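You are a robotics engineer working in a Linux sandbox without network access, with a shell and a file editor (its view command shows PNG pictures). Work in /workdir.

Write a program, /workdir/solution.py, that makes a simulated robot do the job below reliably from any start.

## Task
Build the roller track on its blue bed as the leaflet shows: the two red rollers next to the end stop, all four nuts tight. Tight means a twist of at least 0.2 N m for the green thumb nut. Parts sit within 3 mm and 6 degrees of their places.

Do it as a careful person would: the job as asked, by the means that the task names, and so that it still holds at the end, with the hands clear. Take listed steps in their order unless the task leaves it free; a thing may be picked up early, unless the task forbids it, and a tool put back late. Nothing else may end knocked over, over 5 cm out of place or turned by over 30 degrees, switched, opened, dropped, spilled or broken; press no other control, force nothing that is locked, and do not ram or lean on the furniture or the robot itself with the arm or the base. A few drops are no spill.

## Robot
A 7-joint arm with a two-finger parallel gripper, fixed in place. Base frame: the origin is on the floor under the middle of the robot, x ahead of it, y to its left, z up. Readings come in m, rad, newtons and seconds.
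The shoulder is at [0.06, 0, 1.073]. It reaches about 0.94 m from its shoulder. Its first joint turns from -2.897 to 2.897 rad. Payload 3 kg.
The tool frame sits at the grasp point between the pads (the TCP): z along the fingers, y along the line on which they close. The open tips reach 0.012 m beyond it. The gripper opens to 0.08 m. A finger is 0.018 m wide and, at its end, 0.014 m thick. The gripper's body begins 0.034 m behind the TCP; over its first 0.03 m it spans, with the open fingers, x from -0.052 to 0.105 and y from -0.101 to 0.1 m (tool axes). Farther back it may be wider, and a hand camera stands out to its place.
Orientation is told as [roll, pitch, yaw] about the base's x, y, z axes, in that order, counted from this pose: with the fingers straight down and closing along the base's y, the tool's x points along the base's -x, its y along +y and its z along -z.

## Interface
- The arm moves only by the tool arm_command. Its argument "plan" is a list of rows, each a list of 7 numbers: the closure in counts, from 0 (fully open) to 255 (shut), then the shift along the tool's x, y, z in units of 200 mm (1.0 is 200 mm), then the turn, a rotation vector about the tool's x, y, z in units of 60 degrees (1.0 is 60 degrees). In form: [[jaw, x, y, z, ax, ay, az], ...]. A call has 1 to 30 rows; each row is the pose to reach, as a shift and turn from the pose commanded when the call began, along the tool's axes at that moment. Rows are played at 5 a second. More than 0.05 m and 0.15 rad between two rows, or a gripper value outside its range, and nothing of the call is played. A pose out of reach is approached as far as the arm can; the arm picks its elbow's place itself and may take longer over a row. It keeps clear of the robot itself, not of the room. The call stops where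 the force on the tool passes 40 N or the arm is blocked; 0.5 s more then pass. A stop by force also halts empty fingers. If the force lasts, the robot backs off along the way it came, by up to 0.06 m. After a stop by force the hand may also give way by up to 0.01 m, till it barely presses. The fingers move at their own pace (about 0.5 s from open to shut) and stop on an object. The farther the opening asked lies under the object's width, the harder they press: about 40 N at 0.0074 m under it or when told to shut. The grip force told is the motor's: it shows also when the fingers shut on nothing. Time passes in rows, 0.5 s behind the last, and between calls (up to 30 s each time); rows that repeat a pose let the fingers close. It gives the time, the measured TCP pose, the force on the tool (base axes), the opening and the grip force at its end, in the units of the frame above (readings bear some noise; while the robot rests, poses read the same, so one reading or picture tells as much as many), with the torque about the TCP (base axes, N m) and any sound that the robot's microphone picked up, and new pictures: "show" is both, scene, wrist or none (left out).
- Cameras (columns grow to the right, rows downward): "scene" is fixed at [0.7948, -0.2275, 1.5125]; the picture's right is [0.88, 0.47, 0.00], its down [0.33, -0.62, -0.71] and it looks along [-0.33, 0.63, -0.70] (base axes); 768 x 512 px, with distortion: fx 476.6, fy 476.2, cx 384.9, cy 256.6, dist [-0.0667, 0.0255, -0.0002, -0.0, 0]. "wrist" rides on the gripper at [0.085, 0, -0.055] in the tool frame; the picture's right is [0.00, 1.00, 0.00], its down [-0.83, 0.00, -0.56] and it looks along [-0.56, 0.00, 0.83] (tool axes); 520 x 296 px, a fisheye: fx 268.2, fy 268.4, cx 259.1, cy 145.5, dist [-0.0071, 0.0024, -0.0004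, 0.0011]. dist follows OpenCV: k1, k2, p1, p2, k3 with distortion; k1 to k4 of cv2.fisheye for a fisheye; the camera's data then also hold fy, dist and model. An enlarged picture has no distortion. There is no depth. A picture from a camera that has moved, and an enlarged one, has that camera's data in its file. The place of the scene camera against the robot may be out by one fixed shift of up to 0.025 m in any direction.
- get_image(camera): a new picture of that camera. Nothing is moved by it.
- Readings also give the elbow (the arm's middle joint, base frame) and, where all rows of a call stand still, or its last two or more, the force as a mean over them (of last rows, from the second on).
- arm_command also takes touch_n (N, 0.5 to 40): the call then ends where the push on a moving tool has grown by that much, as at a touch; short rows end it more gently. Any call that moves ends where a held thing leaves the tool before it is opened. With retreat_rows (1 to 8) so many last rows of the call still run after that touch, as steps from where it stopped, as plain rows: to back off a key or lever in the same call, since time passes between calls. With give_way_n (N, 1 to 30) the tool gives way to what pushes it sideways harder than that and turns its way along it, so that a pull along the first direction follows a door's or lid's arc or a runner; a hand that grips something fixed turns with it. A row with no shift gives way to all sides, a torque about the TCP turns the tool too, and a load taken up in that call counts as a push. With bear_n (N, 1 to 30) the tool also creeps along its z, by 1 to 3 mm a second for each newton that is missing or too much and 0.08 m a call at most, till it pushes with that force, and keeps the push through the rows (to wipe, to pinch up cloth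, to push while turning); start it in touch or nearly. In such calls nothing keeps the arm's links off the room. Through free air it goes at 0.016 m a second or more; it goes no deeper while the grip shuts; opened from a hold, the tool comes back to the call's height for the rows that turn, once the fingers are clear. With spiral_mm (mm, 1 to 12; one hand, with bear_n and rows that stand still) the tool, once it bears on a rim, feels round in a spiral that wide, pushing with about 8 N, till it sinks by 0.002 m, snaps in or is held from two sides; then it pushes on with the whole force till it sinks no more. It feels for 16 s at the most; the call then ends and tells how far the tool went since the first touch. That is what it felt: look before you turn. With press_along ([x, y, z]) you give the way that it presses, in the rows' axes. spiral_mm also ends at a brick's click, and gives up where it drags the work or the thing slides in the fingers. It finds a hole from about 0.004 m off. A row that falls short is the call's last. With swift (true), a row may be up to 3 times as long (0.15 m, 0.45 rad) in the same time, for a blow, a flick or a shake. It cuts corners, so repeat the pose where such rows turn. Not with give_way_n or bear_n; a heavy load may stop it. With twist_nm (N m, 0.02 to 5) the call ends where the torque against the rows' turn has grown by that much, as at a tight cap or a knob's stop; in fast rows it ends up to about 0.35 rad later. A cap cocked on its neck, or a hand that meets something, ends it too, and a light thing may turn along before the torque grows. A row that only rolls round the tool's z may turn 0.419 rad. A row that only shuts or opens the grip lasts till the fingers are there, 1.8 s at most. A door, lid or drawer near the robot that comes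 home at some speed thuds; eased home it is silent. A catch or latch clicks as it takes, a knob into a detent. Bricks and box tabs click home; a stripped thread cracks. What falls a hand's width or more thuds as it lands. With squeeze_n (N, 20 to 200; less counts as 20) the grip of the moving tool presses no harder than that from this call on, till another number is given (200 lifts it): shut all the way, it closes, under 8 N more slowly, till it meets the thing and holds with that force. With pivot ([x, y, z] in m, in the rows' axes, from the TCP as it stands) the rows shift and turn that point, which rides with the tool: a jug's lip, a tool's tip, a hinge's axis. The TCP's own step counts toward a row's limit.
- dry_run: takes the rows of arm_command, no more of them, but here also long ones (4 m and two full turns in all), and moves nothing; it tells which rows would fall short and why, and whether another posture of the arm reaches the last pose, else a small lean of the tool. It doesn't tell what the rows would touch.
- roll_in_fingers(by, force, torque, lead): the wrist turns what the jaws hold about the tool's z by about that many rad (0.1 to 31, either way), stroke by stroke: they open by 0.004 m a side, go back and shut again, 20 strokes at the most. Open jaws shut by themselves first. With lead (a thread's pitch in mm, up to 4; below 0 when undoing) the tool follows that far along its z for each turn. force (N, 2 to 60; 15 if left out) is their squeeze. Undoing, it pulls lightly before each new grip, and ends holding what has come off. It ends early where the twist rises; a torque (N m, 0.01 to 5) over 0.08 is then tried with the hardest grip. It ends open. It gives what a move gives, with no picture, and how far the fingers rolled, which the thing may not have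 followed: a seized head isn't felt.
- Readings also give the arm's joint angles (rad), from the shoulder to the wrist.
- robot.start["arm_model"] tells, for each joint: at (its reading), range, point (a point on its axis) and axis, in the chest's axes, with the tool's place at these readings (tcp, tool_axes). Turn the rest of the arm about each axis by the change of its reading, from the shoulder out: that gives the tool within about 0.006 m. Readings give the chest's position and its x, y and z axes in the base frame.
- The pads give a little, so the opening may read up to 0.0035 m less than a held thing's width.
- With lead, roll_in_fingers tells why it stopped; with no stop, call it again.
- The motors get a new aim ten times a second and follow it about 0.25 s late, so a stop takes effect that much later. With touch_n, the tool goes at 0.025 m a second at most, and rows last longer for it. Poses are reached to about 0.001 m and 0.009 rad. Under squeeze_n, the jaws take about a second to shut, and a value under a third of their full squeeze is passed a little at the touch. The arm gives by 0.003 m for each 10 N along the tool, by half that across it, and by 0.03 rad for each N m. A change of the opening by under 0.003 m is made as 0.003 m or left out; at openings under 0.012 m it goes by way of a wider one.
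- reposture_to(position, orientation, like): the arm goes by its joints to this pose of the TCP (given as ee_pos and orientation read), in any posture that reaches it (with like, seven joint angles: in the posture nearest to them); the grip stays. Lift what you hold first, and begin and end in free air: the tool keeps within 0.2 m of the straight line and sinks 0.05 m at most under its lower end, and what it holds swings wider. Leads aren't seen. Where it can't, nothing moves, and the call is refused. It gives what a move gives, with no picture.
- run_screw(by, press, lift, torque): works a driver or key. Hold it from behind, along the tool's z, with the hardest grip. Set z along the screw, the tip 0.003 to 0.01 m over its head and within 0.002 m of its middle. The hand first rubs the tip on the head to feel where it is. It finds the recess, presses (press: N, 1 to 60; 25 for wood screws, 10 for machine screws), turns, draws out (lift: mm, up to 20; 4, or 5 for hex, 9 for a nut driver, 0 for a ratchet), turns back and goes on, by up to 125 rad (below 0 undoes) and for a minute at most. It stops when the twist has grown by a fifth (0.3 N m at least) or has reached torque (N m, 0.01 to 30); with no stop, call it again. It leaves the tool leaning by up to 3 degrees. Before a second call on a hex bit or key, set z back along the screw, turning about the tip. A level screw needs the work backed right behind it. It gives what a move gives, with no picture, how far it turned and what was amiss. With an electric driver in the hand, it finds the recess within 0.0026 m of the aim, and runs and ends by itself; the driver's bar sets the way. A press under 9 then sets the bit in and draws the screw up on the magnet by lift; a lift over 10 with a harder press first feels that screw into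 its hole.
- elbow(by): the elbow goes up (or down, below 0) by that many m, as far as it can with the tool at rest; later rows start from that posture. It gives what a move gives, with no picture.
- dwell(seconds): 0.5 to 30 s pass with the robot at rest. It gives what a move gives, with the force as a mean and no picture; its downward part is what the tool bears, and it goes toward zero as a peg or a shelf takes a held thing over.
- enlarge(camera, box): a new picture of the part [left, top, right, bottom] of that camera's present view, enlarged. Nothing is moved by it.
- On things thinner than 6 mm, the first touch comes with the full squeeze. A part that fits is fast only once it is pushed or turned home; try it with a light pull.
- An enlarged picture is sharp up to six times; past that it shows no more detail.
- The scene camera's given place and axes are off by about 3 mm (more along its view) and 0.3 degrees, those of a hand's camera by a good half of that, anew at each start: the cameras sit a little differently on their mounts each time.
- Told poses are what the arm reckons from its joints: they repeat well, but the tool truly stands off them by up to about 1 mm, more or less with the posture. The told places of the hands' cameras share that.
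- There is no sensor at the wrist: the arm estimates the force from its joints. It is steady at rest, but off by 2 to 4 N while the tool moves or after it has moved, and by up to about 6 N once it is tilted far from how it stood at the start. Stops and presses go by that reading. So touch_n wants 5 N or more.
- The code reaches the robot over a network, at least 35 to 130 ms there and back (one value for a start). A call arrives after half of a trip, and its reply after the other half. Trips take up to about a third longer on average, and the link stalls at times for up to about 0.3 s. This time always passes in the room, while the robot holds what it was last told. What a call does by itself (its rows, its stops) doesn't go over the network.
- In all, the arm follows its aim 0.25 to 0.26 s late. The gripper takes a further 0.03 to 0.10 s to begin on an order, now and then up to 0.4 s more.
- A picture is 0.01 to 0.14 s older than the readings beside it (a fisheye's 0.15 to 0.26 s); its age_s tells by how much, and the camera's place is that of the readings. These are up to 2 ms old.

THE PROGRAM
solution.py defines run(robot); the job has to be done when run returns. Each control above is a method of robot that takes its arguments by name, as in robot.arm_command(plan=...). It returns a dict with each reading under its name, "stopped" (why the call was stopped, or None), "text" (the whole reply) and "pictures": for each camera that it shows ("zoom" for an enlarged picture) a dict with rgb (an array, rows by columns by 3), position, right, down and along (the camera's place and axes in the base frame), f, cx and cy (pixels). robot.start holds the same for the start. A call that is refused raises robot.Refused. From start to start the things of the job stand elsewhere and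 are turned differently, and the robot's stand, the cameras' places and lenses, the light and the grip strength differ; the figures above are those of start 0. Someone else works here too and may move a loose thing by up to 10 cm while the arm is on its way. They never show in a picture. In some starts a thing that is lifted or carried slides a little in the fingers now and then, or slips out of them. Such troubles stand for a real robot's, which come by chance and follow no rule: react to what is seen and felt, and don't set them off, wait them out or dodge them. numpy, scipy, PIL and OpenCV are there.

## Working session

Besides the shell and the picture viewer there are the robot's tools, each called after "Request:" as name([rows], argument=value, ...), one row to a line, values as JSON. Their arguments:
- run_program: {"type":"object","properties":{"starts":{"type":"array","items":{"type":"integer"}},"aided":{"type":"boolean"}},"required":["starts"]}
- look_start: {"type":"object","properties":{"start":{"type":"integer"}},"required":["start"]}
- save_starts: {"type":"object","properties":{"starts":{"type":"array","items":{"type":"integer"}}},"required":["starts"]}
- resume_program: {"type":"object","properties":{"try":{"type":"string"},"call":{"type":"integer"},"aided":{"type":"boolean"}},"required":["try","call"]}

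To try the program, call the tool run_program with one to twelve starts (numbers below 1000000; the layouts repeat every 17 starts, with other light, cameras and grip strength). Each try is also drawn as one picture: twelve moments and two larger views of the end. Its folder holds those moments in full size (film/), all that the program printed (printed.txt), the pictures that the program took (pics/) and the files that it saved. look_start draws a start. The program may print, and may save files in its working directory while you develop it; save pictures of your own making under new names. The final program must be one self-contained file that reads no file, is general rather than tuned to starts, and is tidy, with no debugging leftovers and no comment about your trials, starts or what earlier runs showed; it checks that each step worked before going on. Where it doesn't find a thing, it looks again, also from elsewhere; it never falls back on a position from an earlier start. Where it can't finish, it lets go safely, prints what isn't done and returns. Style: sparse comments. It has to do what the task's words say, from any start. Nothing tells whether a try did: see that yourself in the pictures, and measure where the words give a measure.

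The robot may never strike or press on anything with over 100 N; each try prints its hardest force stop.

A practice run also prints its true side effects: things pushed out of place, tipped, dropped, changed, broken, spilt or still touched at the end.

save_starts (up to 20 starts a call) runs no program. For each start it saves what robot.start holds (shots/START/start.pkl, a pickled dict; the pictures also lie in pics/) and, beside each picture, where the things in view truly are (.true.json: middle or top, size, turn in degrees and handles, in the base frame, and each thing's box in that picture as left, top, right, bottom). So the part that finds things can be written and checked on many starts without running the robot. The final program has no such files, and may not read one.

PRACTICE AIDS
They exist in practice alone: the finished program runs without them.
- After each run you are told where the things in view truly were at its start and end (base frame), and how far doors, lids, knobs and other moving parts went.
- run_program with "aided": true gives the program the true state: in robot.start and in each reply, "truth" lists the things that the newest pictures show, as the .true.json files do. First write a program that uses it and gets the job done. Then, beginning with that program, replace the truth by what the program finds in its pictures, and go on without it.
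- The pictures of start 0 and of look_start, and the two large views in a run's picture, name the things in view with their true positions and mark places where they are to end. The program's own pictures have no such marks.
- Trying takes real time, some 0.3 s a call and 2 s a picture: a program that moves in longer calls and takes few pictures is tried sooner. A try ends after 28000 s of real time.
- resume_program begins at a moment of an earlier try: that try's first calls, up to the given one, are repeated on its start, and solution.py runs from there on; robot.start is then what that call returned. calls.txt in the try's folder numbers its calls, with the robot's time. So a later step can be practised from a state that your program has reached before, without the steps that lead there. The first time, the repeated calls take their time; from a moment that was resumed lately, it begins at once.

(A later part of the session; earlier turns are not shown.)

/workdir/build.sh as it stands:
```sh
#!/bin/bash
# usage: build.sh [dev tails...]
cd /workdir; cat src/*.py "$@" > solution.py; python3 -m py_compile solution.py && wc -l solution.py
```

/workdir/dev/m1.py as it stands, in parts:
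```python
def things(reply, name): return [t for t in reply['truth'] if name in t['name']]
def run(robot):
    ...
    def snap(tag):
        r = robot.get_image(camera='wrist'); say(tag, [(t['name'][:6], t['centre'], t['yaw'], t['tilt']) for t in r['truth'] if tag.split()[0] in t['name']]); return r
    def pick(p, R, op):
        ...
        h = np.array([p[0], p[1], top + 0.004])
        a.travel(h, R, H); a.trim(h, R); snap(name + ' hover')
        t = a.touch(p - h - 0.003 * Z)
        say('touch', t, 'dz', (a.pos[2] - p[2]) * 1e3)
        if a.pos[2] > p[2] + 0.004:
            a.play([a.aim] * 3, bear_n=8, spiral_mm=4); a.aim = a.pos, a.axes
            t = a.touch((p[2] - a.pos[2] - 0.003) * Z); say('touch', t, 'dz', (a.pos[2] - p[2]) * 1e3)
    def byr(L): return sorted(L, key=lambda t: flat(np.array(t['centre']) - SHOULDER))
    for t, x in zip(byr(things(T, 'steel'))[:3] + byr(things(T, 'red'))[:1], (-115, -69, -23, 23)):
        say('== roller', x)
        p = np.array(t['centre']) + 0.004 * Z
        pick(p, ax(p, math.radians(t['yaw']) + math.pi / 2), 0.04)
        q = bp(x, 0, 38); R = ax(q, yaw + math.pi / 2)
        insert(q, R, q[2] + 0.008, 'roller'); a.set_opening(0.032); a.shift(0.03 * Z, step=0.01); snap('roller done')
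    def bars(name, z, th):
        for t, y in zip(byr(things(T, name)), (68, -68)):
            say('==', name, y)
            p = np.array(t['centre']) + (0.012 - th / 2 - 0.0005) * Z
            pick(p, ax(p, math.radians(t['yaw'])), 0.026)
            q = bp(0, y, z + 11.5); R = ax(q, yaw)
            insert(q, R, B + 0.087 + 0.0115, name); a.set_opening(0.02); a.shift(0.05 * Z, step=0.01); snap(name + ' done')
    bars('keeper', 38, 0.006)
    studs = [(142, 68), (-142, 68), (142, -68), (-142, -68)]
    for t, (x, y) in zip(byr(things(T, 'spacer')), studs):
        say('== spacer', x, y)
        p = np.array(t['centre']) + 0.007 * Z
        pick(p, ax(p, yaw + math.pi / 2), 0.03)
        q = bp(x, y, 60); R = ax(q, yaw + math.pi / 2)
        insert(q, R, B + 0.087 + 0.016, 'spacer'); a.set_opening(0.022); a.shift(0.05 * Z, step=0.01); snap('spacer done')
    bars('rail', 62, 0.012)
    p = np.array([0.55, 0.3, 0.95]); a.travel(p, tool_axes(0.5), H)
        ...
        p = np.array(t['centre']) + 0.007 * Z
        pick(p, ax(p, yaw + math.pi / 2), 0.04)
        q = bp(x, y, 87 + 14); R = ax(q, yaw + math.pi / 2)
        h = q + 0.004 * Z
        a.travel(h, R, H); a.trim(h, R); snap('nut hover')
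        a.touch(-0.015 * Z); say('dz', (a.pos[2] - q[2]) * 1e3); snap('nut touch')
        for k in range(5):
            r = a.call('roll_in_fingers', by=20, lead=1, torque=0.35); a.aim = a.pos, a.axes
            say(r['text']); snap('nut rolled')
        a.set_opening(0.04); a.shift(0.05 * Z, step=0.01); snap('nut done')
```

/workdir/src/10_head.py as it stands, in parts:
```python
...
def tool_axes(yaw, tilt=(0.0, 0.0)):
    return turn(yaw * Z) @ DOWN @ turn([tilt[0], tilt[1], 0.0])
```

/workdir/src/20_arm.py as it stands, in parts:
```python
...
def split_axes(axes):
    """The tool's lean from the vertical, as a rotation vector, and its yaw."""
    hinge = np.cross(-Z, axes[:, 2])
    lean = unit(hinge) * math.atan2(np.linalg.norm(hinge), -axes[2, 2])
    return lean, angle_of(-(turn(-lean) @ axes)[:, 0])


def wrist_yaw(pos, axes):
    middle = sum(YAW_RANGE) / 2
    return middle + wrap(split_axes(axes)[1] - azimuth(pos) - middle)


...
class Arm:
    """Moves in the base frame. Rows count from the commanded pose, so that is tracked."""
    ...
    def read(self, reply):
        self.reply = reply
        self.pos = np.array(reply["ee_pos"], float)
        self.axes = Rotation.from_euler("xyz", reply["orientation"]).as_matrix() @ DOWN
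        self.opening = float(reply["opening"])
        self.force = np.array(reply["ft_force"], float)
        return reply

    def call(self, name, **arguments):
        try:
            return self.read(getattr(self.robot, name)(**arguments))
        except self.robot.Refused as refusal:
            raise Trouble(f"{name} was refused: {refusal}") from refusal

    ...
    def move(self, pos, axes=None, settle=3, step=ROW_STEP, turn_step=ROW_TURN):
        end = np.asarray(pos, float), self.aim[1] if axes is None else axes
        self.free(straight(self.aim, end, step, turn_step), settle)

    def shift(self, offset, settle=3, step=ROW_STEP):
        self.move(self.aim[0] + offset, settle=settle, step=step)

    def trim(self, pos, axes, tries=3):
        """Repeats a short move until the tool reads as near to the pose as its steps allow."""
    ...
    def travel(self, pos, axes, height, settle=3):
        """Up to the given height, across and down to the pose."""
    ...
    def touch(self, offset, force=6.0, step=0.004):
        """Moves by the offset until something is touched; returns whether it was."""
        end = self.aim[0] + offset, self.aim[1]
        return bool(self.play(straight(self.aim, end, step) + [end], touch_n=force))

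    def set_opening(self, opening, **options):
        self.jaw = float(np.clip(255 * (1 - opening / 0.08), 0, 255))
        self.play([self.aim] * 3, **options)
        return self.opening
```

Request:
run_program(starts=[7], aided=true)

```text
start 7: the program crashed; ended at 221 s after 99 calls; force stops 2, the hardest at 84 N; side effects: rt stop is still touched; picture: runs/010_start7/film.png
truly, at the start (base frame, m): track bed middle [0.399, 0.538, 0.783], turned -44.0 degrees; steel roller middle [0.0, 0.63, 0.764], turned -145.0 degrees; steel roller middle [0.229, 0.791, 0.764], turned -145.0 degrees; steel roller middle [0.092, 0.695, 0.764], turned -145.0 degrees; steel roller middle [0.138, 0.727, 0.764], turned -145.0 degrees; red brake roller middle [0.046, 0.663, 0.764], turned -145.0 degrees; red brake roller middle [0.183, 0.759, 0.764], turned -145.0 degrees; keeper bar middle [0.206, 0.398, 0.753], turned -45.0 degrees; yellow guide rail middle [0.256, 0.447, 0.756], turned -45.0 degrees; keeper bar middle [0.231, 0.422, 0.753], turned -45.0 degrees; yellow guide rail middle [0.281, 0.472, 0.756], turned -45.0 degrees; short spacer middle [0.486, 0.265, 0.749], turned -107.0 degrees; short spacer middle [0.688, 0.423, 0.749], turned 108.0 degrees; short spacer middle [0.474, 0.317, 0.749], turned 95.0 degrees; short spacer middle [0.629, 0.3, 0.749], turned -13.0 degrees; end stop middle [0.684, 0.224, 0.77], turned 177.0 degrees
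truly, at the end (base frame, m): track bed middle [0.398, 0.537, 0.783], turned -43.0 degrees; steel roller middle [0.302, 0.627, 0.773], turned 136.0 degrees; steel roller middle [0.23, 0.792, 0.764], turned -145.0 degrees; steel roller middle [0.336, 0.596, 0.773], turned 137.0 degrees; steel roller middle [0.37, 0.565, 0.773], turned 137.0 degrees; red brake roller middle [0.403, 0.533, 0.773], turned 136.0 degrees; red brake roller middle [0.184, 0.76, 0.764], turned -145.0 degrees; keeper bar middle [0.437, 0.6, 0.781], turned -46.0 degrees; yellow guide rail middle [0.247, 0.439, 0.757], turned -45.0 degrees; keeper bar middle [0.231, 0.423, 0.753], turned -45.0 degrees; yellow guide rail middle [0.282, 0.473, 0.756], turned -45.0 degrees; short spacer middle [0.688, 0.423, 0.749], turned 108.0 degrees; short spacer middle [0.629, 0.3, 0.749], turned -13.0 degrees; end stop middle [0.684, 0.224, 0.77], turned 177.0 degrees; green thumb nut middle [0.412, 0.314, 0.747], turned 118.0 degrees; green thumb nut middle [0.534, 0.334, 0.747], turned -43.0 degrees
Traceback (most recent call last):
  File "solution.py", line 255, in run
    pick(p, ax(p, yaw + math.pi / 2), 0.03)
    ~~~~^^^^^^^^^^^^^^^^^^^^^^^^^^^^^^^^^^^
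  File "solution.py", line 227, in pick
    a.travel(p + 0.03 * Z, R, H); a.trim(p + 0.03 * Z, R); a.move(p, step=0.01); a.set_opening(0.0); a.shift(0.03 * Z, step=0.01)
                                                           ~~~~~~^^^^^^^^^^^^^^
  File "solution.py", line 165, in move
    self.free(straight(self.aim, end, step, turn_step), settle)
    ~~~~~~~~~^^^^^^^^^^^^^^^^^^^^^^^^^^^^^^^^^^^^^^^^^^^^^^^^^^
  File "solution.py", line 157, in free
    raise Trouble(f"the arm was stopped: {stopped}")
<run_path>.Trouble: the arm was stopped: stopped in row 5: the force on the tool passed its limit at 40 N (the readings are from after the stop); the commanded pose is now the measured one
```

```bash
cd /workdir; cut -c1-330 runs/010_start7/log.txt | sed -n '1,30p;60,200p' | cut -c1-260 | head -150
```

```text
== roller -115
  [arm_ n23 ] t5 p [-3.000e-01  6.294e+02  7.983e+02] F [ 1.1  0.3 -0.1] T [-0.04  0.09 -0.02] op 40.0 0.0 
     | mean force: [0.88, 0.38, -0.51] | joints allow a turn about the tool's z of: [2.793, -3.665]
  [arm_ n7 ] t8 p [-6.000e-01  6.297e+02  7.682e+02] F [0.8 0.4 0.3] T [0.05 0.03 0.01] op 40.0 0.0 
     | mean force: [0.74, 0.43, 0.25] | joints allow a turn about the tool's z of: [2.793, -3.665]
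  [arm_ n3 ] t9 p [-6.000e-01  6.297e+02  7.681e+02] F [0.6 0.3 0.3] T [0.07 0.02 0.01] op 27.0 40.8 
     | mean force: [0.49, 0.33, 0.32] | joints allow a turn about the tool's z of: [2.793, -3.665]
  [arm_ n7 ] t11 p [-7.000e-01  6.300e+02  7.977e+02] F [ 0.4  0.3 -2.3] T [ 0.02 -0.05 -0.09] op 27.0 41.0 
     | mean force: [0.53, 0.21, -2.43] | joints allow a turn about the tool's z of: [2.793, -3.665]
  [arm_ n19 ] t15 p [304.1 629.  789.9] F [ 1.   0.5 -1. ] T [ 0.    0.36 -0.13] op 26.7 41.3 
     | mean force: [1.0, 0.66, -1.3] | joints allow a turn about the tool's z of: [2.094, -4.538]
roller hover [('steel ', [0.304, 0.629, 0.78], 137.0, 90), ('steel ', [0.229, 0.791, 0.764], -145.0, 90), ('steel ', [0.092, 0.695, 0.764], -145.0, 90), ('steel ', [0.138, 0.727, 0.764], -145.0, 90), ('red br', [0.046, 0.663, 0.764], -145.0, 90), ('red br', [0
  [arm_ n5 {'touch_n': 6.0}] t17 p [304.1 629.3 783.8] F [-0.5 -0.4 -0.1] T [-0.08 -0.02  0.  ] op 26.7 41.4 stopped in row 4: the force on the tool changed by as much as was asked; the commanded pose now lies on the row's line, as far along as the tool got
     | joints allow a turn about the tool's z of: [2.094, -4.538] | stopped in row 4: the force on the tool changed by as much as was asked; the commanded pose now lies on the row's line, as far along as the tool got
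touch True dz 5.800000000000027
  [arm_ n3 {'bear_n': 8, 'spiral_mm': 4}] t26 p [301.8 626.3 783.4] F [-0.2 -2.1  3.6] T [-0.29  0.14  0.14] op 26.7 40.7 stopped in row 3: it sank and bears again, or is held from two sides; the commanded pose is now the measured one
     | mean force: [0.31, 0.7, 6.25] | joints allow a turn about the tool's z of: [2.094, -4.538] | the tool went since the first touch: [-0.0027, -0.0033, -0.0005] | stopped in row 3: it sank and bears again, or is held from two sides; the commanded pose is n
  [arm_ n4 {'touch_n': 6.0}] t27 p [302.1 626.5 783.4] F [-0.7 -2.4  5.4] T [-0.32  0.26  0.04] op 26.7 41.2 stopped in row 3: the force on the tool changed by as much as was asked; the commanded pose now lies on the row's line, as far along as the tool got
     | joints allow a turn about the tool's z of: [2.094, -4.538] | stopped in row 3: the force on the tool changed by as much as was asked; the commanded pose now lies on the row's line, as far along as the tool got
touch True dz 5.39999999999996
  [arm_ n3 ] t28 p [302.1 626.5 783.4] F [ 0.6  0.3 -1.3] T [-0.09  0.08 -0.02] op 31.7 0.0 
     | mean force: [0.57, 0.36, -1.22] | joints allow a turn about the tool's z of: [2.094, -4.538]
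  [arm_ n7 ] t31 p [302.1 626.5 812.7] F [ 0.6 -0.1 -2.3] T [-0.11 -0.09 -0.09] op 31.7 0.0 
     | mean force: [0.62, -0.16, -2.14] | joints allow a turn about the tool's z of: [2.094, -4.538]
roller done [('steel ', [0.302, 0.627, 0.773], 136.0, 90), ('steel ', [0.229, 0.791, 0.764], -145.0, 90), ('steel ', [0.092, 0.695, 0.764], -145.0, 90), ('steel ', [0.138, 0.727, 0.764], -145.0, 90), ('red br', [0.046, 0.663, 0.764], -145.0, 90), ('red br', [0
== roller -69
  [arm_ n19 ] t35 p [ 91.3 694.8 797.4] F [1.4 0.5 0.1] T [0.04 0.23 0.15] op 39.6 0.0 
     | mean force: [1.03, 0.55, -0.18] | joints allow a turn about the tool's z of: [3.142, -3.491]
  [arm_ n4 ] t37 p [ 92.2 694.8 798.4] F [ 0.4  0.6 -0.4] T [0.06 0.16 0.15] op 39.6 0.1 
     | mean force: [0.47, 0.53, -0.38] | joints allow a turn about the tool's z of: [3.142, -3.491]
  [arm_ n7 ] t70 p [137.8 727.4 768.4] F [0.9 0.6 0.4] T [-0.13  0.15 -0.04] op 39.9 0.0 
     | mean force: [0.94, 0.54, 0.44] | joints allow a turn about the tool's z of: [2.967, -3.316]
  [arm_ n3 ] t72 p [137.8 727.4 768.4] F [0.8 0.5 0.7] T [-0.06  0.18 -0.05] op 27.0 41.2 
     | mean force: [0.97, 0.49, 0.6] | joints allow a turn about the tool's z of: [2.967, -3.316]
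  [arm_ n7 ] t74 p [138.3 726.9 798.2] F [-0.2 -0.2 -3.2] T [-0.1  -0.06 -0.01] op 27.0 40.9 
     | mean force: [-0.13, -0.24, -2.97] | joints allow a turn about the tool's z of: [3.142, -3.316]
  [arm_ n19 ] t78 p [370.4 565.2 790.2] F [-0.3 -3.  -1.8] T [0.13 0.18 0.05] op 27.0 40.4 
     | mean force: [-0.29, -2.1, -1.86] | joints allow a turn about the tool's z of: [2.269, -4.538]
roller hover [('steel ', [0.302, 0.627, 0.773], 136.0, 90), ('steel ', [0.23, 0.792, 0.764], -145.0, 90), ('steel ', [0.337, 0.596, 0.773], 137.0, 90), ('steel ', [0.37, 0.565, 0.784], 136.0, 90), ('red br', [0.046, 0.663, 0.764], -145.0, 90), ('red br', [0.18
  [arm_ n5 {'touch_n': 6.0}] t80 p [370.4 564.7 779.5] F [ 0.8  0.1 -0.1] T [-0.03  0.24  0.12] op 27.0 40.5 stopped in row 5: the force on the tool changed by as much as was asked; the commanded pose now lies on the row's line, as far along as the tool got
     | joints allow a turn about the tool's z of: [2.269, -4.538] | stopped in row 5: the force on the tool changed by as much as was asked; the commanded pose now lies on the row's line, as far along as the tool got
touch True dz 1.4999999999999458
  [arm_ n3 ] t82 p [370.4 564.7 779.5] F [0.  0.3 0.1] T [-0.05  0.18  0.09] op 32.0 0.0 
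     | mean force: [0.2, 0.25, 0.17] | joints allow a turn about the tool's z of: [2.269, -4.538]
  [arm_ n7 ] t84 p [370.5 565.1 809.1] F [ 1.1  1.3 -2. ] T [-0.04  0.2  -0.15] op 32.0 0.0 
     | mean force: [0.97, 1.16, -1.86] | joints allow a turn about the tool's z of: [2.269, -4.538]
roller done [('steel ', [0.302, 0.627, 0.773], 136.0, 90), ('steel ', [0.23, 0.792, 0.764], -145.0, 90), ('steel ', [0.336, 0.596, 0.773], 137.0, 90), ('steel ', [0.37, 0.565, 0.773], 136.0, 90), ('red br', [0.046, 0.663, 0.764], -145.0, 90), ('red br', [0.184
== roller 23
  [arm_ n19 ] t88 p [ 46.2 663.3 797.9] F [ 0.5 -0.2  0.3] T [-0.11  0.01  0.13] op 40.0 0.0 
     | mean force: [0.53, 0.08, -0.13] | joints allow a turn about the tool's z of: [2.967, -3.665]
  [arm_ n7 ] t90 p [ 46.4 663.6 767.6] F [ 0.7 -0.2  0.1] T [-0.02 -0.04  0.09] op 40.0 0.1 
     | mean force: [0.62, -0.1, 0.1] | joints allow a turn about the tool's z of: [3.142, -3.665]
  [arm_ n3 ] t92 p [ 46.3 663.6 767.7] F [0.1 0.3 0.1] T [0.06 0.   0.11] op 27.0 41.3 
     | mean force: [0.62, -0.31, 0.34] | joints allow a turn about the tool's z of: [3.142, -3.665]
  [arm_ n7 ] t94 p [ 46.1 663.  797.3] F [ 1.1  0.5 -2.8] T [-0.16  0.13  0.06] op 27.0 40.7 
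     | mean force: [1.16, 0.4, -2.64] | joints allow a turn about the tool's z of: [2.967, -3.665]
  [arm_ n19 ] t98 p [403.6 534.1 790.2] F [-0.1  1.  -1.6] T [-0.14 -0.16 -0.08] op 27.0 41.2 
     | mean force: [-0.04, 0.75, -1.96] | joints allow a turn about the tool's z of: [2.443, -4.363]
  [arm_ n4 ] t100 p [404.5 532.7 789.6] F [ 0.4  0.8 -1.6] T [ 0.02 -0.2  -0.02] op 27.0 41.1 
     | mean force: [0.49, 0.81, -1.53] | joints allow a turn about the tool's z of: [2.443, -4.363]
  [arm_ n4 ] t101 p [404.2 533.5 790.3] F [-0.7  0.1 -1.8] T [-0.01 -0.32 -0.05] op 27.0 40.5 
     | mean force: [-0.6, 0.11, -1.58] | joints allow a turn about the tool's z of: [2.443, -4.363]
roller hover [('steel ', [0.302, 0.627, 0.773], 136.0, 90), ('steel ', [0.23, 0.792, 0.764], -145.0, 90), ('steel ', [0.336, 0.596, 0.773], 137.0, 90), ('steel ', [0.37, 0.565, 0.773], 136.0, 90), ('red br', [0.404, 0.533, 0.784], 135.0, 90), ('red br', [0.184
  [arm_ n5 {'touch_n': 6.0}] t103 p [404.  533.2 779.6] F [-0.1  0.9 -1.3] T [-0.09  0.07  0.09] op 27.0 40.4 stopped in row 5: the force on the tool changed by as much as was asked; the commanded pose now lies on the row's line, as far along as the tool got
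     | joints allow a turn about the tool's z of: [2.443, -4.363] | stopped in row 5: the force on the tool changed by as much as was asked; the commanded pose now lies on the row's line, as far along as the tool got
touch True dz 1.5999999999999348
  [arm_ n3 ] t104 p [404.  533.2 779.6] F [ 0.7  0.7 -0.1] T [-0.08  0.18  0.01] op 32.0 0.0 
     | mean force: [0.63, 0.68, -0.22] | joints allow a turn about the tool's z of: [2.443, -4.363]
  [arm_ n7 ] t106 p [404.  533.1 809.2] F [ 0.6 -0.3 -2. ] T [0.03 0.13 0.04] op 32.0 0.1 
     | mean force: [0.56, -0.24, -1.93] | joints allow a turn about the tool's z of: [2.443, -4.363]
roller done [('steel ', [0.302, 0.627, 0.773], 136.0, 90), ('steel ', [0.23, 0.792, 0.764], -145.0, 90), ('steel ', [0.336, 0.596, 0.773], 137.0, 90), ('steel ', [0.37, 0.565, 0.773], 137.0, 90), ('red br', [0.403, 0.533, 0.773], 136.0, 90), ('red br', [0.184,
== keeper 68
  [arm_ n21 ] t112 p [206.3 397.5 791.3] F [-0.3 -0.1  0.5] T [-0.19  0.14  0.11] op 26.0 0.0 
     | mean force: [-0.06, 0.16, 0.09] | joints allow a turn about the tool's z of: [3.84, -3.316]
  [arm_ n7 ] t114 p [206.1 397.9 761. ] F [0.2 0.2 0. ] T [-0.11  0.09  0.2 ] op 26.0 0.2 
     | mean force: [0.5, 0.16, -0.11] | joints allow a turn about the tool's z of: [4.014, -3.316]
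  [arm_ n3 ] t115 p [206.1 397.9 761.1] F [0.3 0.2 0. ] T [-0.12  0.08  0.19] op 13.3 41.7 
     | mean force: [0.33, 0.31, -0.02] | joints allow a turn about the tool's z of: [4.014, -3.316]
  [arm_ n7 ] t117 p [206.  397.7 791.6] F [ 0.2  0.1 -1.4] T [ 0.04  0.11 -0.17] op 13.3 40.6 
     | mean force: [0.2, 0.13, -1.33] | joints allow a turn about the tool's z of: [3.84, -3.316]
  [arm_ n16 ] t121 p [434.3 598.5 842.7] F [ 0.5  0.9 -2. ] T [-0.05  0.05 -0.07] op 13.3 41.2 
     | mean force: [0.62, 0.78, -2.1] | joints allow a turn about the tool's z of: [3.84, -2.793]
keeper hover [('keeper', [0.435, 0.598, 0.835], -44.0, 0), ('keeper', [0.231, 0.422, 0.753], -45.0, 0)]
  [arm_ n15 {'touch_n': 6.0}] t123 p [435.  598.2 818. ] F [ 1.5  0.  -0.8] T [-0.12  0.14 -0.07] op 13.3 40.9 stopped in row 8: the force on the tool changed by as much as was asked; the commanded pose now lies on the row's line, as far along as the tool got
     | joints allow a turn about the tool's z of: [3.84, -2.793] | stopped in row 8: the force on the tool changed by as much as was asked; the commanded pose now lies on the row's line, as far along as the tool got
touch True dz 28.49999999999997
  [arm_ n3 {'bear_n': 8, 'spiral_mm': 4}] t131 p [435.5 601.5 791.1] F [ 0.2  0.8 -0.3] T [0.   0.32 0.  ] op 13.3 41.1 stopped in row 3: it sank and bears again, or is held from two sides; the commanded pose is now the measured one
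     | mean force: [0.91, -0.57, 4.3] | joints allow a turn about the tool's z of: [3.665, -2.793] | the tool went since the first touch: [0.0, 0.0029, -0.0231] | stopped in row 3: it sank and bears again, or is held from two sides; the commanded pose is now t
  [arm_ n3 {'touch_n': 6.0}] t132 p [435.5 601.5 791.2] F [ 0.  -0.2 -0.1] T [-0.06  0.25  0.  ] op 13.3 40.7 stopped in row 3: the force on the tool changed by as much as was asked; the commanded pose now lies on the row's line, as far along as the tool got
     | joints allow a turn about the tool's z of: [3.665, -2.793] | stopped in row 3: the force on the tool changed by as much as was asked; the commanded pose now lies on the row's line, as far along as the tool got
touch True dz 1.7000000000000348
  [arm_ n3 ] t134 p [435.4 601.4 791.1] F [ 0.7  0.  -0.5] T [-0.08  0.22 -0.02] op 20.3 0.0 
     | mean force: [0.66, 0.0, -0.42] | joints allow a turn about the tool's z of: [3.665, -2.793]
  [arm_ n9 ] t136 p [435.4 601.7 840.4] F [ 0.6  0.1 -1.8] T [ 0.14  0.02 -0.13] op 20.3 0.0 
     | mean force: [0.56, 0.08, -1.65] | joints allow a turn about the tool's z of: [3.665, -2.793]
keeper done [('keeper', [0.437, 0.6, 0.781], -46.0, 0), ('keeper', [0.231, 0.422, 0.753], -45.0, 0)]
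== keeper -68
  [arm_ n15 ] t140 p [230.9 421.2 791.3] F [0.5 0.4 0.8] T [-0.01  0.01 -0.12] op 26.3 0.0 
     | mean force: [0.51, 0.62, 0.21] | joints allow a turn about the tool's z of: [3.84, -3.316]
  [arm_ n4 ] t142 p [230.8 422.3 791.4] F [1.8 0.6 0.2] T [ 0.01  0.09 -0.11] op 26.3 0.1 
     | mean force: [1.83, 0.63, 0.25] | joints allow a turn about the tool's z of: [3.84, -3.316]
  [arm_ n7 ] t144 p [231.8 423.9 773. ] F [-1.5 -5.5 28.7] T [ 0.4  -0.47  0.02] op 25.6 0.0 
     | mean force: [-1.76, -6.06, 29.17] | joints allow a turn about the tool's z of: [4.014, -3.316]
  [arm_ n3 ] t145 p [231.9 423.1 768.2] F [ 0.7 -1.1  8.2] T [-0.06  0.3  -0.01] op 0.0 0.6 stopped in row 1: the force on the tool passed its limit at 84 N (the readings are from after the stop); the commanded pose is now the measured one
     | mean force: [-1.24, -4.95, 25.67] | joints allow a turn about the tool's z of: [4.014, -3.316] | stops so far: 1, the hardest at 84 N | stopped in row 1: the force on the tool passed its limit at 84 N (the readings are from after the stop); the commande
  [arm_ n7 ] t147 p [232.  423.2 796.9] F [-0.3  0.4 -0.7] T [-0.08  0.21 -0.01] op 0.0 0.1 
     | mean force: [-0.19, 0.2, -0.76] | joints allow a turn about the tool's z of: [3.84, -3.316] | stops so far: 1, the hardest at 84 N
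  [arm_ n12 ] t150 p [340.2 500.  843.5] F [ 0.8  0.7 -1.4] T [-0.15  0.07 -0.03] op 0.0 0.0 
     | mean force: [0.82, 0.82, -1.32] | joints allow a turn about the tool's z of: [4.014, -2.967] | stops so far: 1, the hardest at 84 N
  [arm_ n4 ] t152 p [340.1 500.  842.7] F [ 0.8  0.4 -0.6] T [-0.08  0.1   0.02] op 0.0 0.1 
     | mean force: [0.85, 0.43, -0.67] | joints allow a turn about the tool's z of: [4.014, -2.967] | stops so far: 1, the hardest at 84 N
keeper hover [('keeper', [0.437, 0.6, 0.781], -46.0, 0), ('keeper', [0.231, 0.423, 0.753], -45.0, 0)]
  [arm_ n15 {'touch_n': 6.0}] t155 p [340.2 501.1 790.1] F [ 0.7 -0.1  1.1] T [-0.13  0.04 -0.15] op 0.0 0.2 stopped in row 15: the force on the tool changed by as much as was asked; the commanded pose now lies on the row's line, as far along as the tool got
     | joints allow a turn about the tool's z of: [4.014, -2.967] | stops so far: 1, the hardest at 84 N | stopped in row 15: the force on the tool changed by as much as was asked; the commanded pose now lies on the row's line, as far along as the tool got
touch True dz 0.6000000000000449
  [arm_ n3 ] t157 p [340.2 501.  790.1] F [ 0.8  0.1 -0.1] T [-0.14  0.04 -0.15] op 20.0 0.1 
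     | mean force: [0.78, 0.11, -0.05] | joints allow a turn about the tool's z of: [4.014, -2.967] | stops so far: 1, the hardest at 84 N
  [arm_ n9 ] t159 p [340.5 501.  839.6] F [ 0.9  0.5 -2. ] T [-0.11  0.07 -0.23] op 20.0 0.3 
     | mean force: [0.85, 0.55, -1.83] | joints allow a turn about the tool's z of: [4.014, -2.967] | stops so far: 1, the hardest at 84 N
keeper done [('keeper', [0.437, 0.6, 0.781], -46.0, 0), ('keeper', [0.231, 0.423, 0.753], -45.0, 0)]
== spacer 142 68
  [arm_ n20 ] t164 p [486.1 264.8 785.6] F [0.5 1.1 0. ] T [-0.17  0.12  0.  ] op 30.0 0.0 
     | mean force: [0.66, 1.11, -0.36] | joints allow a turn about the tool's z of: [3.142, -4.189] | stops so far: 1, the hardest at 84 N
  [arm_ n7 ] t166 p [486.  265.3 756.2] F [1.1 0.2 0.4] T [0.   0.21 0.09] op 30.0 0.0 
     | mean force: [1.09, 0.17, 0.32] | joints allow a turn about the tool's z of: [3.142, -4.189] | stops so far: 1, the hardest at 84 N
  [arm_ n3 ] t168 p [486.  265.3 756.2] F [1.1 0.2 0.5] T [0.   0.22 0.09] op 12.5 40.9 
     | mean force: [1.03, 0.18, 0.46] | joints allow a turn about the tool's z of: [3.142, -4.189] | stops so far: 1, the hardest at 84 N
  [arm_ n7 ] t170 p [485.7 265.7 785.7] F [ 0.6 -0.5 -1.2] T [ 0.18  0.09 -0.12] op 12.5 40.7 
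     | mean force: [0.47, -0.53, -1.22] | joints allow a turn about the tool's z of: [3.142, -4.189] | stops so far: 1, the hardest at 84 N
  [arm_ n14 ] t173 p [537.1 499.6 847.2] F [ 0.3  0.5 -0.6] T [0.18 0.02 0.25] op 12.5 40.5 
     | mean force: [0.36, 0.56, -0.59] | joints allow a turn about the tool's z of: [2.443, -4.189] | stops so far: 1, the hardest at 84 N
spacer hover [('short ', [0.536, 0.499, 0.84], -108.0, 0), ('short ', [0.688, 0.423, 0.749], 108.0, 0), ('short ', [0.474, 0.317, 0.749], 95.0, 0), ('short ', [0.629, 0.3, 0.749], -13.0, 0)]
  [arm_ n14 {'touch_n': 6.0}] t175 p [537.3 500.  830.1] F [ 0.6  0.3 -0.2] T [-0.15  0.12  0.09] op 12.5 41.1 stopped in row 7: the force on the tool changed by as much as was asked; the commanded pose now lies on the row's line, as far along as the tool got
     | joints allow a turn about the tool's z of: [2.443, -4.189] | stops so far: 1, the hardest at 84 N | stopped in row 7: the force on the tool changed by as much as was asked; the commanded pose now lies on the row's line, as far along as the tool got
touch True dz 30.099999999999905
  [arm_ n3 {'bear_n': 8, 'spiral_mm': 4}] t182 p [535.9 500.7 800. ] F [ 1.5 -0.3  1. ] T [-0.16  0.22 -0.04] op 12.5 41.1 stopped in row 3: it sank and bears again, or is held from two sides; the commanded pose is now the measured one
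     | mean force: [0.49, -0.2, 4.98] | joints allow a turn about the tool's z of: [2.443, -4.189] | the tool went since the first touch: [-0.0013, 0.0007, -0.03] | stops so far: 1, the hardest at 84 N | stopped in row 3: it sank and bears again, or is held fr
  [arm_ n2 {'touch_n': 6.0}] t183 p [536.  500.8 800. ] F [ 1.2 -0.1  1.2] T [-0.19  0.27 -0.02] op 12.5 41.4 stopped in row 2: the force on the tool changed by as much as was asked; the commanded pose now lies on the row's line, as far along as the tool got
     | joints allow a turn about the tool's z of: [2.443, -4.189] | stops so far: 1, the hardest at 84 N | stopped in row 2: the force on the tool changed by as much as was asked; the commanded pose now lies on the row's line, as far along as the tool got
touch True dz 0.0
  [arm_ n3 ] t184 p [536.  500.8 800. ] F [1.  0.6 0.8] T [-0.2   0.28 -0.03] op 22.5 0.1 
     | mean force: [0.99, 0.42, 0.84] | joints allow a turn about the tool's z of: [2.443, -4.189] | stops so far: 1, the hardest at 84 N
  [arm_ n9 ] t187 p [536.3 500.7 850.4] F [ 0.4  0.2 -0.8] T [ 0.01  0.28 -0.13] op 22.5 0.1 
     | mean force: [0.31, 0.11, -0.96] | joints allow a turn about the tool's z of: [2.443, -4.189] | stops so far: 1, the hardest at 84 N
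spacer done [('short ', [0.536, 0.501, 0.793], -109.0, 0), ('short ', [0.688, 0.423, 0.749], 108.0, 0), ('short ', [0.474, 0.317, 0.749], 95.0, 0), ('short ', [0.629, 0.3, 0.749], -13.0, 0)]
== spacer -142 68
  [arm_ n13 ] t190 p [473.9 316.7 785.9] F [ 0.  -0.2  0.4] T [ 0.09 -0.05 -0.07] op 30.6 0.0 
     | mean force: [0.26, 0.04, -0.02] | joints allow a turn about the tool's z of: [2.967, -4.189] | stops so far: 1, the hardest at 84 N
  [arm_ n7 ] t192 p [473.8 317.1 755.9] F [0.4 0.5 0.7] T [-0.11  0.04 -0.15] op 30.6 0.0 
     | mean force: [0.25, 0.63, 0.64] | joints allow a turn about the tool's z of: [2.967, -4.189] | stops so far: 1, the hardest at 84 N
```

View /workdir/runs/010_start7/film.png

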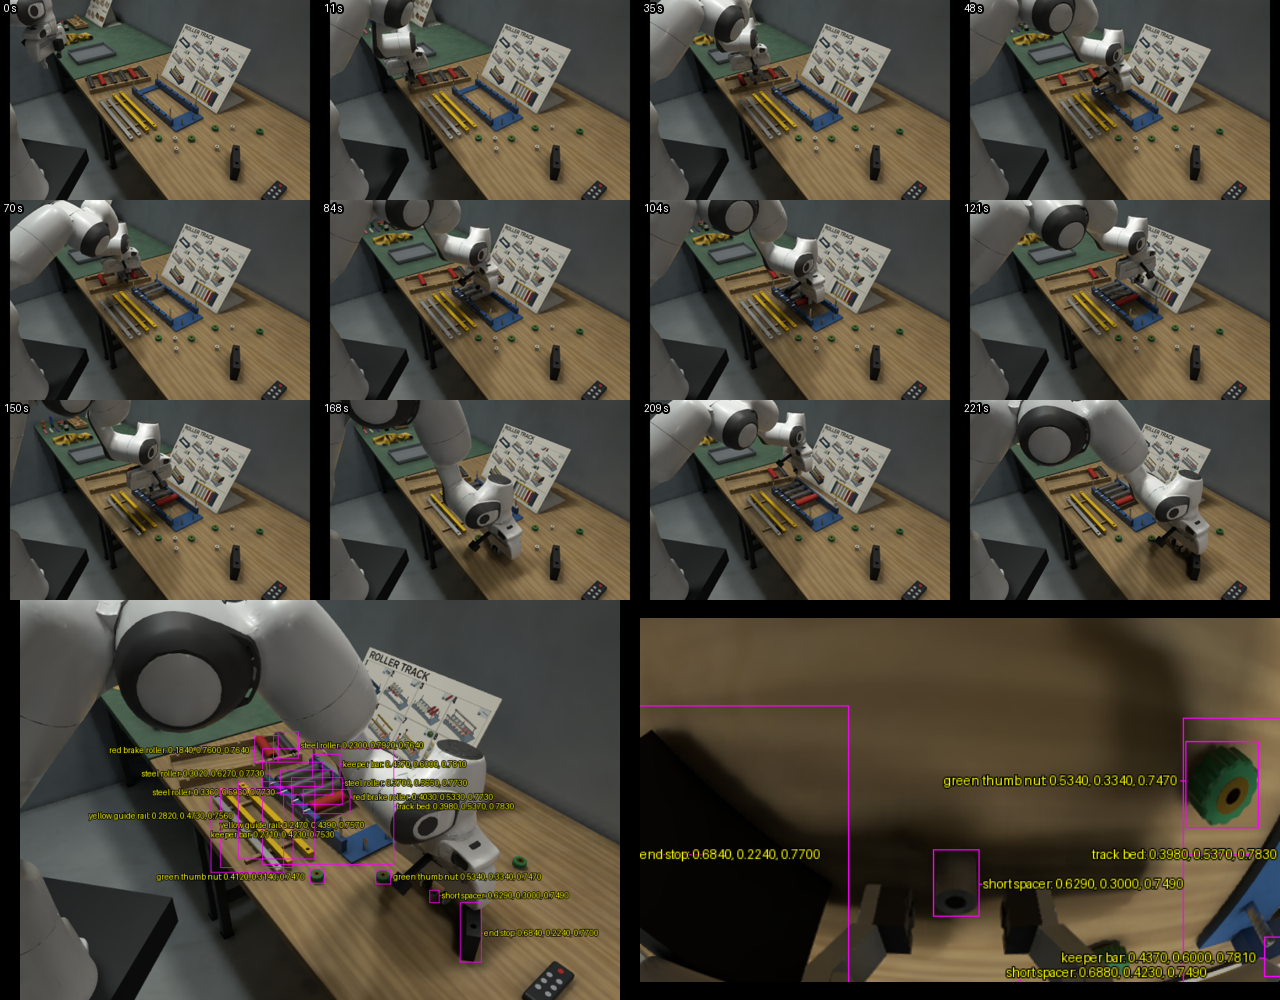

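```bash
cd /workdir; cat > dev/logarm.py <<'EOF'

# ---- dev logging
import pickle
LOG = open('log.txt', 'w')
def fm(v, d=1): return '(' + ' '.join(f'{x:.{d}f}' for x in np.ravel(v)) + ')'
def say(*a): print(*a, file=LOG, flush=True)
_call = Arm.call
def _logged(self, name, **arguments):
    r = _call(self, name, **arguments)
    opts = ' '.join(f'{k}={v:.3g}' if isinstance(v, float) else f'{k}={v}' for k, v in arguments.items() if k != 'plan')
    extra = [l for l in r['text'].split('\n') if not l.startswith(('time', 'ee_pos', 'orientation', 'ft_', 'opening', 'grip_force', 'joint', 'elbow', 'chest', 'mean force', 'stopped in', 'stops so far'))]
    why = (r['stopped'] or '').replace('the force on the tool changed by as much as was asked', 'TOUCH').split('; the commanded')[0].replace('stopped in ', '')
    say(f"  .t{r['time']:.0f} {name[:4]}{len(arguments.get('plan', []))} {opts} p{fm(self.pos * 1e3)} F{fm(self.force)} T{fm(r['ft_torque'], 2)} op{self.opening * 1e3:.1f}/{r['grip_force']:.0f} {why}", *extra)
    return r
Arm.call = _logged
EOF
python3 - <<'EOF'
s=open('/workdir/dev/m1.py').read()
a=s.index("    for t, x in zip(byr(things(T, 'steel'))"); b=s.index("    def bars")
s=s[:a]+s[b:]
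s=s.replace("(68, -68))","(-68,))").replace("0.026)","0.020)").replace("studs = [(142, 68), (-142, 68), (142, -68), (-142, -68)]","studs = [(142, -68), (-142, -68)]")
s=s.replace("say(r['text']); ","")
s=s.replace("if tag.split()[0] in t['name']]","if tag.split()[0] in t['name'] and t['centre'][2]>0.775]")
open('/workdir/dev/m1.py','w').write(s)
EOF
./build.sh dev/logarm.py dev/m1.py
```

```text
265 solution.py
```

Request:
run_program(starts=[7], aided=true)

```text
start 7: the program ran to its end; ended at 99 s after 46 calls; force stops 0; side effects: none; picture: runs/011_start7/film.png
truly, at the start (base frame, m): track bed middle [0.399, 0.538, 0.783], turned -44.0 degrees; steel roller middle [0.0, 0.63, 0.764], turned -145.0 degrees; steel roller middle [0.229, 0.791, 0.764], turned -145.0 degrees; steel roller middle [0.092, 0.695, 0.764], turned -145.0 degrees; steel roller middle [0.138, 0.727, 0.764], turned -145.0 degrees; red brake roller middle [0.046, 0.663, 0.764], turned -145.0 degrees; red brake roller middle [0.183, 0.759, 0.764], turned -145.0 degrees; keeper bar middle [0.206, 0.398, 0.753], turned -45.0 degrees; yellow guide rail middle [0.256, 0.447, 0.756], turned -45.0 degrees; keeper bar middle [0.231, 0.422, 0.753], turned -45.0 degrees; yellow guide rail middle [0.281, 0.472, 0.756], turned -45.0 degrees; short spacer middle [0.486, 0.265, 0.749], turned -107.0 degrees; short spacer middle [0.688, 0.423, 0.749], turned 108.0 degrees; short spacer middle [0.474, 0.317, 0.749], turned 95.0 degrees; short spacer middle [0.629, 0.3, 0.749], turned -13.0 degrees; end stop middle [0.684, 0.224, 0.77], turned 177.0 degrees
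truly, at the end (base frame, m): track bed middle [0.399, 0.538, 0.783], turned -44.0 degrees; steel roller middle [0.0, 0.63, 0.764], turned -145.0 degrees; steel roller middle [0.229, 0.791, 0.764], turned -145.0 degrees; steel roller middle [0.092, 0.695, 0.764], turned -145.0 degrees; steel roller middle [0.138, 0.727, 0.764], turned -145.0 degrees; red brake roller middle [0.046, 0.663, 0.764], turned -145.0 degrees; red brake roller middle [0.183, 0.759, 0.764], turned -145.0 degrees; keeper bar middle [0.341, 0.5, 0.781], turned -44.0 degrees; yellow guide rail middle [0.34, 0.501, 0.808], turned -44.0 degrees; keeper bar middle [0.231, 0.422, 0.753], turned -45.0 degrees; yellow guide rail middle [0.281, 0.472, 0.756], turned -45.0 degrees; short spacer middle [0.442, 0.402, 0.793], turned -108.0 degrees; short spacer middle [0.688, 0.423, 0.749], turned 108.0 degrees; short spacer middle [0.237, 0.599, 0.793], turned 125.0 degrees; short spacer middle [0.629, 0.3, 0.749], turned -13.0 degrees; end stop middle [0.684, 0.224, 0.77], turned 177.0 degrees
```

```bash
cd /workdir; grep -E "==|touch|hover|done|nut|spiral" runs/011_start7/log.txt | cut -c1-200; python3 - <<'EOF'
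import pickle
L=pickle.load(open('/workdir/runs/008_start17/log.pkl','rb'))
print([ (t['name'],t['centre']) for t in L[0]['truth'] if 'nut' in t['name']])
EOF
ls runs/011_start7/pics | tail -3; cat runs/011_start7/calls.txt | tail -5
```

```text
== keeper -68
keeper hover [('keeper', [0.341, 0.5, 0.834], -44.0, 2)]
  .t17 arm_15 touch_n=6 p(339.9 500.2 825.7) F(-0.2 0.1 1.0) T(-0.18 -0.12 0.00) op13.1/41 row 6: TOUCH
touch True dz 36.20000000000001
  .t22 arm_3 bear_n=8 spiral_mm=4 p(340.2 500.9 790.2) F(-0.2 -0.2 0.4) T(-0.22 0.05 0.10) op13.1/41 row 3: it sank and bears again, or is held from two sides the tool went since the first touch: [0.0
  .t23 arm_2 touch_n=6 p(340.3 500.9 790.1) F(0.0 -0.4 1.0) T(-0.24 0.07 0.11) op13.1/41 row 2: TOUCH
touch True dz 0.6000000000000449
keeper done [('keeper', [0.341, 0.5, 0.781], -44.0, 0)]
== spacer 142 -68
spacer hover [('short ', [0.442, 0.402, 0.84], -108.0, 0)]
  .t44 arm_14 touch_n=6 p(442.4 401.4 800.2) F(-0.4 0.6 -0.3) T(-0.12 0.06 0.13) op12.5/41 row 14: TOUCH
touch True dz 0.19999999999997797
spacer done [('short ', [0.442, 0.401, 0.793], -108.0, 0)]
== spacer -142 -68
spacer hover [('short ', [0.442, 0.401, 0.793], -108.0, 0), ('short ', [0.238, 0.599, 0.841], 126.0, 0)]
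  .t62 arm_14 touch_n=6 p(238.5 599.6 841.7) F(-0.2 -0.6 -0.3) T(-0.10 -0.01 -0.21) op12.9/40 row 3: TOUCH
touch True dz 41.69999999999996
  .t68 arm_3 bear_n=8 spiral_mm=4 p(237.1 599.3 799.3) F(-0.6 0.6 0.5) T(-0.15 0.14 0.08) op12.9/41 row 3: it sank and bears again, or is held from two sides the tool went since the first touch: [-0.0
  .t70 arm_2 touch_n=6 p(237.2 599.5 799.3) F(-0.9 -0.7 4.5) T(-0.14 0.14 0.08) op12.9/41 
touch False dz -0.7000000000000339
spacer done [('short ', [0.442, 0.401, 0.793], -108.0, 0), ('short ', [0.237, 0.599, 0.793], 125.0, 0)]
== rail -68
rail hover [('yellow', [0.34, 0.5, 0.837], -44.0, 0)]
  .t90 arm_9 touch_n=6 p(340.1 500.4 813.8) F(0.5 0.5 0.9) T(-0.11 0.13 0.11) op13.3/41 row 9: TOUCH
touch True dz 0.29999999999996696
rail done [('yellow', [0.34, 0.501, 0.808], -44.0, 0)]
nut []
[]
059_wrist.png
061_wrist.json
061_wrist.png
42 91.2 s arm_command
43 93.7 s arm_command
44 93.8 s get_image
45 98.5 s arm_command
46 98.7 s get_image
```

```bash
cd /workdir; cat > dev/m2.py <<'EOF'

def run(robot):
    a = Arm(robot); B = 0.74; H = B + 0.17
    yaw = math.radians(-44)
    def ax(p, y, period=math.pi):
        return min((tool_axes(y + k * period) for k in range(4)), key=lambda R: abs(wrist_yaw(p, R) - 0.78))
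    def snap(tag):
        r = robot.enlarge(camera='wrist', box=[190, 150, 330, 290]); say(tag, [(t['name'][:6], t['centre'], t['yaw'], t['tilt']) for t in r['truth'] if 'nut' in t['name'] and t['centre'][2] > 0.775]); return r
    def pick(p, R, op):
        a.jaw = 255 * (1 - op / 0.08)
        a.travel(p + 0.03 * Z, R, H); a.trim(p + 0.03 * Z, R); a.move(p, step=0.01); a.set_opening(0.0); a.shift(0.03 * Z, step=0.01)
    for n, s, tq in (((0.412, 0.314), (0.4422, 0.4013), 0.35), ((0.534, 0.334), (0.2371, 0.5993), 0.6)):
        say('== nut')
        p = np.array([*n, B + 0.014])
        pick(p, ax(p, yaw + math.pi / 2), 0.04)
        q = np.array([*s, B + 0.087 + 0.014]); R = ax(q, yaw + math.pi / 2)
        h = q + 0.004 * Z
        a.travel(h, R, H); a.trim(h, R); snap('nut hover')
        a.touch(-0.015 * Z); say('dz', (a.pos[2] - q[2]) * 1e3); snap('nut touch')
        for k in range(6):
            r = a.call('roll_in_fingers', by=(3, 20, 20, 31, 31, 5)[k], lead=1, torque=tq); a.aim = a.pos, a.axes
            say('yaw', split_axes(a.axes)[1]); snap('nut rolled')
        a.set_opening(0.04); a.shift(0.05 * Z, step=0.01); snap('nut done')
EOF
./build.sh dev/logarm.py dev/m2.py
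```

```text
234 solution.py
```

Request:
resume_program(try="011_start7", call=45, aided=true)

```text
start 7: the program ran to its end; ended at 701 s after 51 calls; force stops 0; side effects: none; picture: runs/012_start7/film.png
truly, at the start (base frame, m): track bed middle [0.399, 0.538, 0.783], turned -44.0 degrees; steel roller middle [0.0, 0.63, 0.764], turned -145.0 degrees; steel roller middle [0.229, 0.791, 0.764], turned -145.0 degrees; steel roller middle [0.092, 0.695, 0.764], turned -145.0 degrees; steel roller middle [0.138, 0.727, 0.764], turned -145.0 degrees; red brake roller middle [0.046, 0.663, 0.764], turned -145.0 degrees; red brake roller middle [0.183, 0.759, 0.764], turned -145.0 degrees; keeper bar middle [0.206, 0.398, 0.753], turned -45.0 degrees; yellow guide rail middle [0.256, 0.447, 0.756], turned -45.0 degrees; keeper bar middle [0.231, 0.422, 0.753], turned -45.0 degrees; yellow guide rail middle [0.281, 0.472, 0.756], turned -45.0 degrees; short spacer middle [0.486, 0.265, 0.749], turned -107.0 degrees; short spacer middle [0.688, 0.423, 0.749], turned 108.0 degrees; short spacer middle [0.474, 0.317, 0.749], turned 95.0 degrees; short spacer middle [0.629, 0.3, 0.749], turned -13.0 degrees; end stop middle [0.684, 0.224, 0.77], turned 177.0 degrees
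truly, at the end (base frame, m): track bed middle [0.398, 0.536, 0.783], turned -44.0 degrees; steel roller middle [0.0, 0.63, 0.764], turned -145.0 degrees; steel roller middle [0.229, 0.791, 0.764], turned -145.0 degrees; steel roller middle [0.092, 0.695, 0.764], turned -145.0 degrees; steel roller middle [0.138, 0.727, 0.764], turned -145.0 degrees; red brake roller middle [0.046, 0.663, 0.764], turned -145.0 degrees; red brake roller middle [0.183, 0.759, 0.764], turned -145.0 degrees; keeper bar middle [0.34, 0.498, 0.781], turned -44.0 degrees; yellow guide rail middle [0.338, 0.499, 0.808], turned -44.0 degrees; keeper bar middle [0.231, 0.422, 0.753], turned -45.0 degrees; yellow guide rail middle [0.281, 0.472, 0.756], turned -45.0 degrees; short spacer middle [0.442, 0.399, 0.793], turned -108.0 degrees; short spacer middle [0.688, 0.423, 0.749], turned 108.0 degrees; short spacer middle [0.236, 0.597, 0.793], turned 125.0 degrees; short spacer middle [0.629, 0.3, 0.749], turned -13.0 degrees; end stop middle [0.684, 0.224, 0.77], turned 177.0 degrees
```

```bash
cd /workdir; grep -E "==|touch|hover|done|nut|roll|yaw|dz" runs/012_start7/log.txt | cut -c1-330; cat dev/mont.py
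```

```text
== nut
nut hover []
  .t113 arm_5 touch_n=6 p(442.5 401.1 840.8) F(1.4 -0.1 -0.9) T(-0.09 0.38 0.05) op25.0/42 row 4: TOUCH
dz -0.19999999999997797
nut touch []
  .t135 roll0 by=3 lead=1 torque=0.35 p(442.6 401.7 838.2) F(-0.4 2.0 -0.1) T(-0.02 0.06 -0.01) op5.3/21 the grip shut on nothing fingers rolled: 2.443 strokes: 2 stopped: the grip shut on nothing
yaw 0.45000100000041676
nut rolled []
  .t198 roll0 by=20 lead=1 torque=0.35 p(442.8 401.0 836.9) F(0.3 0.6 -0.6) T(-0.21 0.06 -0.07) op12.2/0  fingers rolled: 10.769 strokes: 7
yaw 0.07199999999999997
nut rolled []
  .t230 roll0 by=20 lead=1 torque=0.35 p(441.5 400.6 836.5) F(-0.1 0.5 -0.6) T(-0.13 -0.04 -0.02) op12.1/0 it turns too hard, or the strokes slip, at about 0.15 N m fingers rolled: 1.815 strokes: 5 stopped: it turns too hard, or the strokes slip, at about 0.15 N m
yaw 0.8760000000000001
nut rolled []
  .t290 roll0 by=31 lead=1 torque=0.35 p(442.7 399.5 837.4) F(0.6 0.1 -0.6) T(0.08 -0.01 -0.04) op12.3/0  fingers rolled: 18.151 strokes: 7
yaw -1.5859019967986563
nut rolled []
  .t358 roll0 by=31 lead=1 torque=0.35 p(441.6 399.2 837.6) F(0.9 0.6 -0.6) T(-0.06 0.19 0.08) op12.3/0  fingers rolled: 18.85 strokes: 7
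yaw -1.598831989191745
nut rolled []
  .t384 roll0 by=5 lead=1 torque=0.35 p(441.4 400.0 837.9) F(0.6 0.3 -0.4) T(-0.16 0.12 -0.14) op12.3/0  fingers rolled: 4.992 strokes: 3
yaw -0.2981500096128266
nut rolled []
nut done []
== nut
nut hover []
  .t409 arm_5 touch_n=6 p(236.7 599.7 840.6) F(0.0 0.5 0.3) T(0.00 0.26 0.15) op25.5/41 row 3: TOUCH
dz -0.39999999999995595
nut touch []
  .t424 roll0 by=3 lead=1 torque=0.6 p(238.0 596.9 841.1) F(1.1 0.7 -0.3) T(-0.16 0.19 0.07) op40.4/0  fingers rolled: 3.002 strokes: 3
yaw -0.10099799999716665
nut rolled []
  .t485 roll0 by=20 lead=1 torque=0.6 p(236.9 597.5 838.8) F(1.0 0.3 -1.2) T(-0.22 0.23 -0.05) op39.5/0  fingers rolled: 16.581 strokes: 6
yaw -0.9929824998920832
nut rolled []
  .t545 roll0 by=20 lead=1 torque=0.6 p(237.6 596.5 837.2) F(0.9 1.2 -0.7) T(-0.07 0.16 -0.17) op40.4/0  fingers rolled: 15.708 strokes: 6
yaw -1.0059949999879165
nut rolled []
  .t590 roll0 by=31 lead=1 torque=0.6 p(236.7 596.6 836.7) F(0.6 0.0 0.2) T(-0.06 0.15 -0.17) op39.6/0 it turns too hard, or the strokes slip, at about 0.42 N m fingers rolled: 4.835 strokes: 5 stopped: it turns too hard, or the strokes slip, at about 0.42 N m
yaw -0.2740000000000001
nut rolled []
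  .t654 roll0 by=31 lead=1 torque=0.6 p(236.8 596.4 836.5) F(0.7 0.1 -0.2) T(0.18 0.08 -0.01) op39.4/0  fingers rolled: 16.406 strokes: 6
yaw -0.9599549993212488
nut rolled []
  .t697 roll0 by=5 lead=1 torque=0.6 p(236.1 596.5 835.9) F(1.0 -0.2 -0.7) T(-0.06 -0.05 0.06) op39.6/0 the twist at the wrist rose to the torque asked for fingers rolled: 3.229 strokes: 5 stopped: the twist at the wrist rose to the torque asked for
yaw 1.913012000148002
nut rolled []
nut done []
import sys,cv2,numpy as np,pickle
def mont(ims,out,cols=3,labels=None):
    h=max(i.shape[0] for i in ims); w=max(i.shape[1] for i in ims)
    rows=(len(ims)+cols-1)//cols
    M=np.zeros((rows*h,cols*w,3),np.uint8)
    for k,i in enumerate(ims):
        M[k//cols*h:k//cols*h+i.shape[0],k%cols*w:k%cols*w+i.shape[1]]=i
        cv2.putText(M,str(labels[k] if labels else k),(k%cols*w+4,k//cols*h+16),0,0.55,(0,255,255),2)
    cv2.imwrite(out,M)
if __name__=='__main__':
    L=pickle.load(open(sys.argv[1],'rb'))
    idx=eval(sys.argv[2]) if len(sys.argv)>2 else range(len(L))
    idx=list(idx)
    mont([L[i]['rgb'][...,::-1] for i in idx],'tmp/a.png',int(sys.argv[3]) if len(sys.argv)>3 else 3,idx)
```

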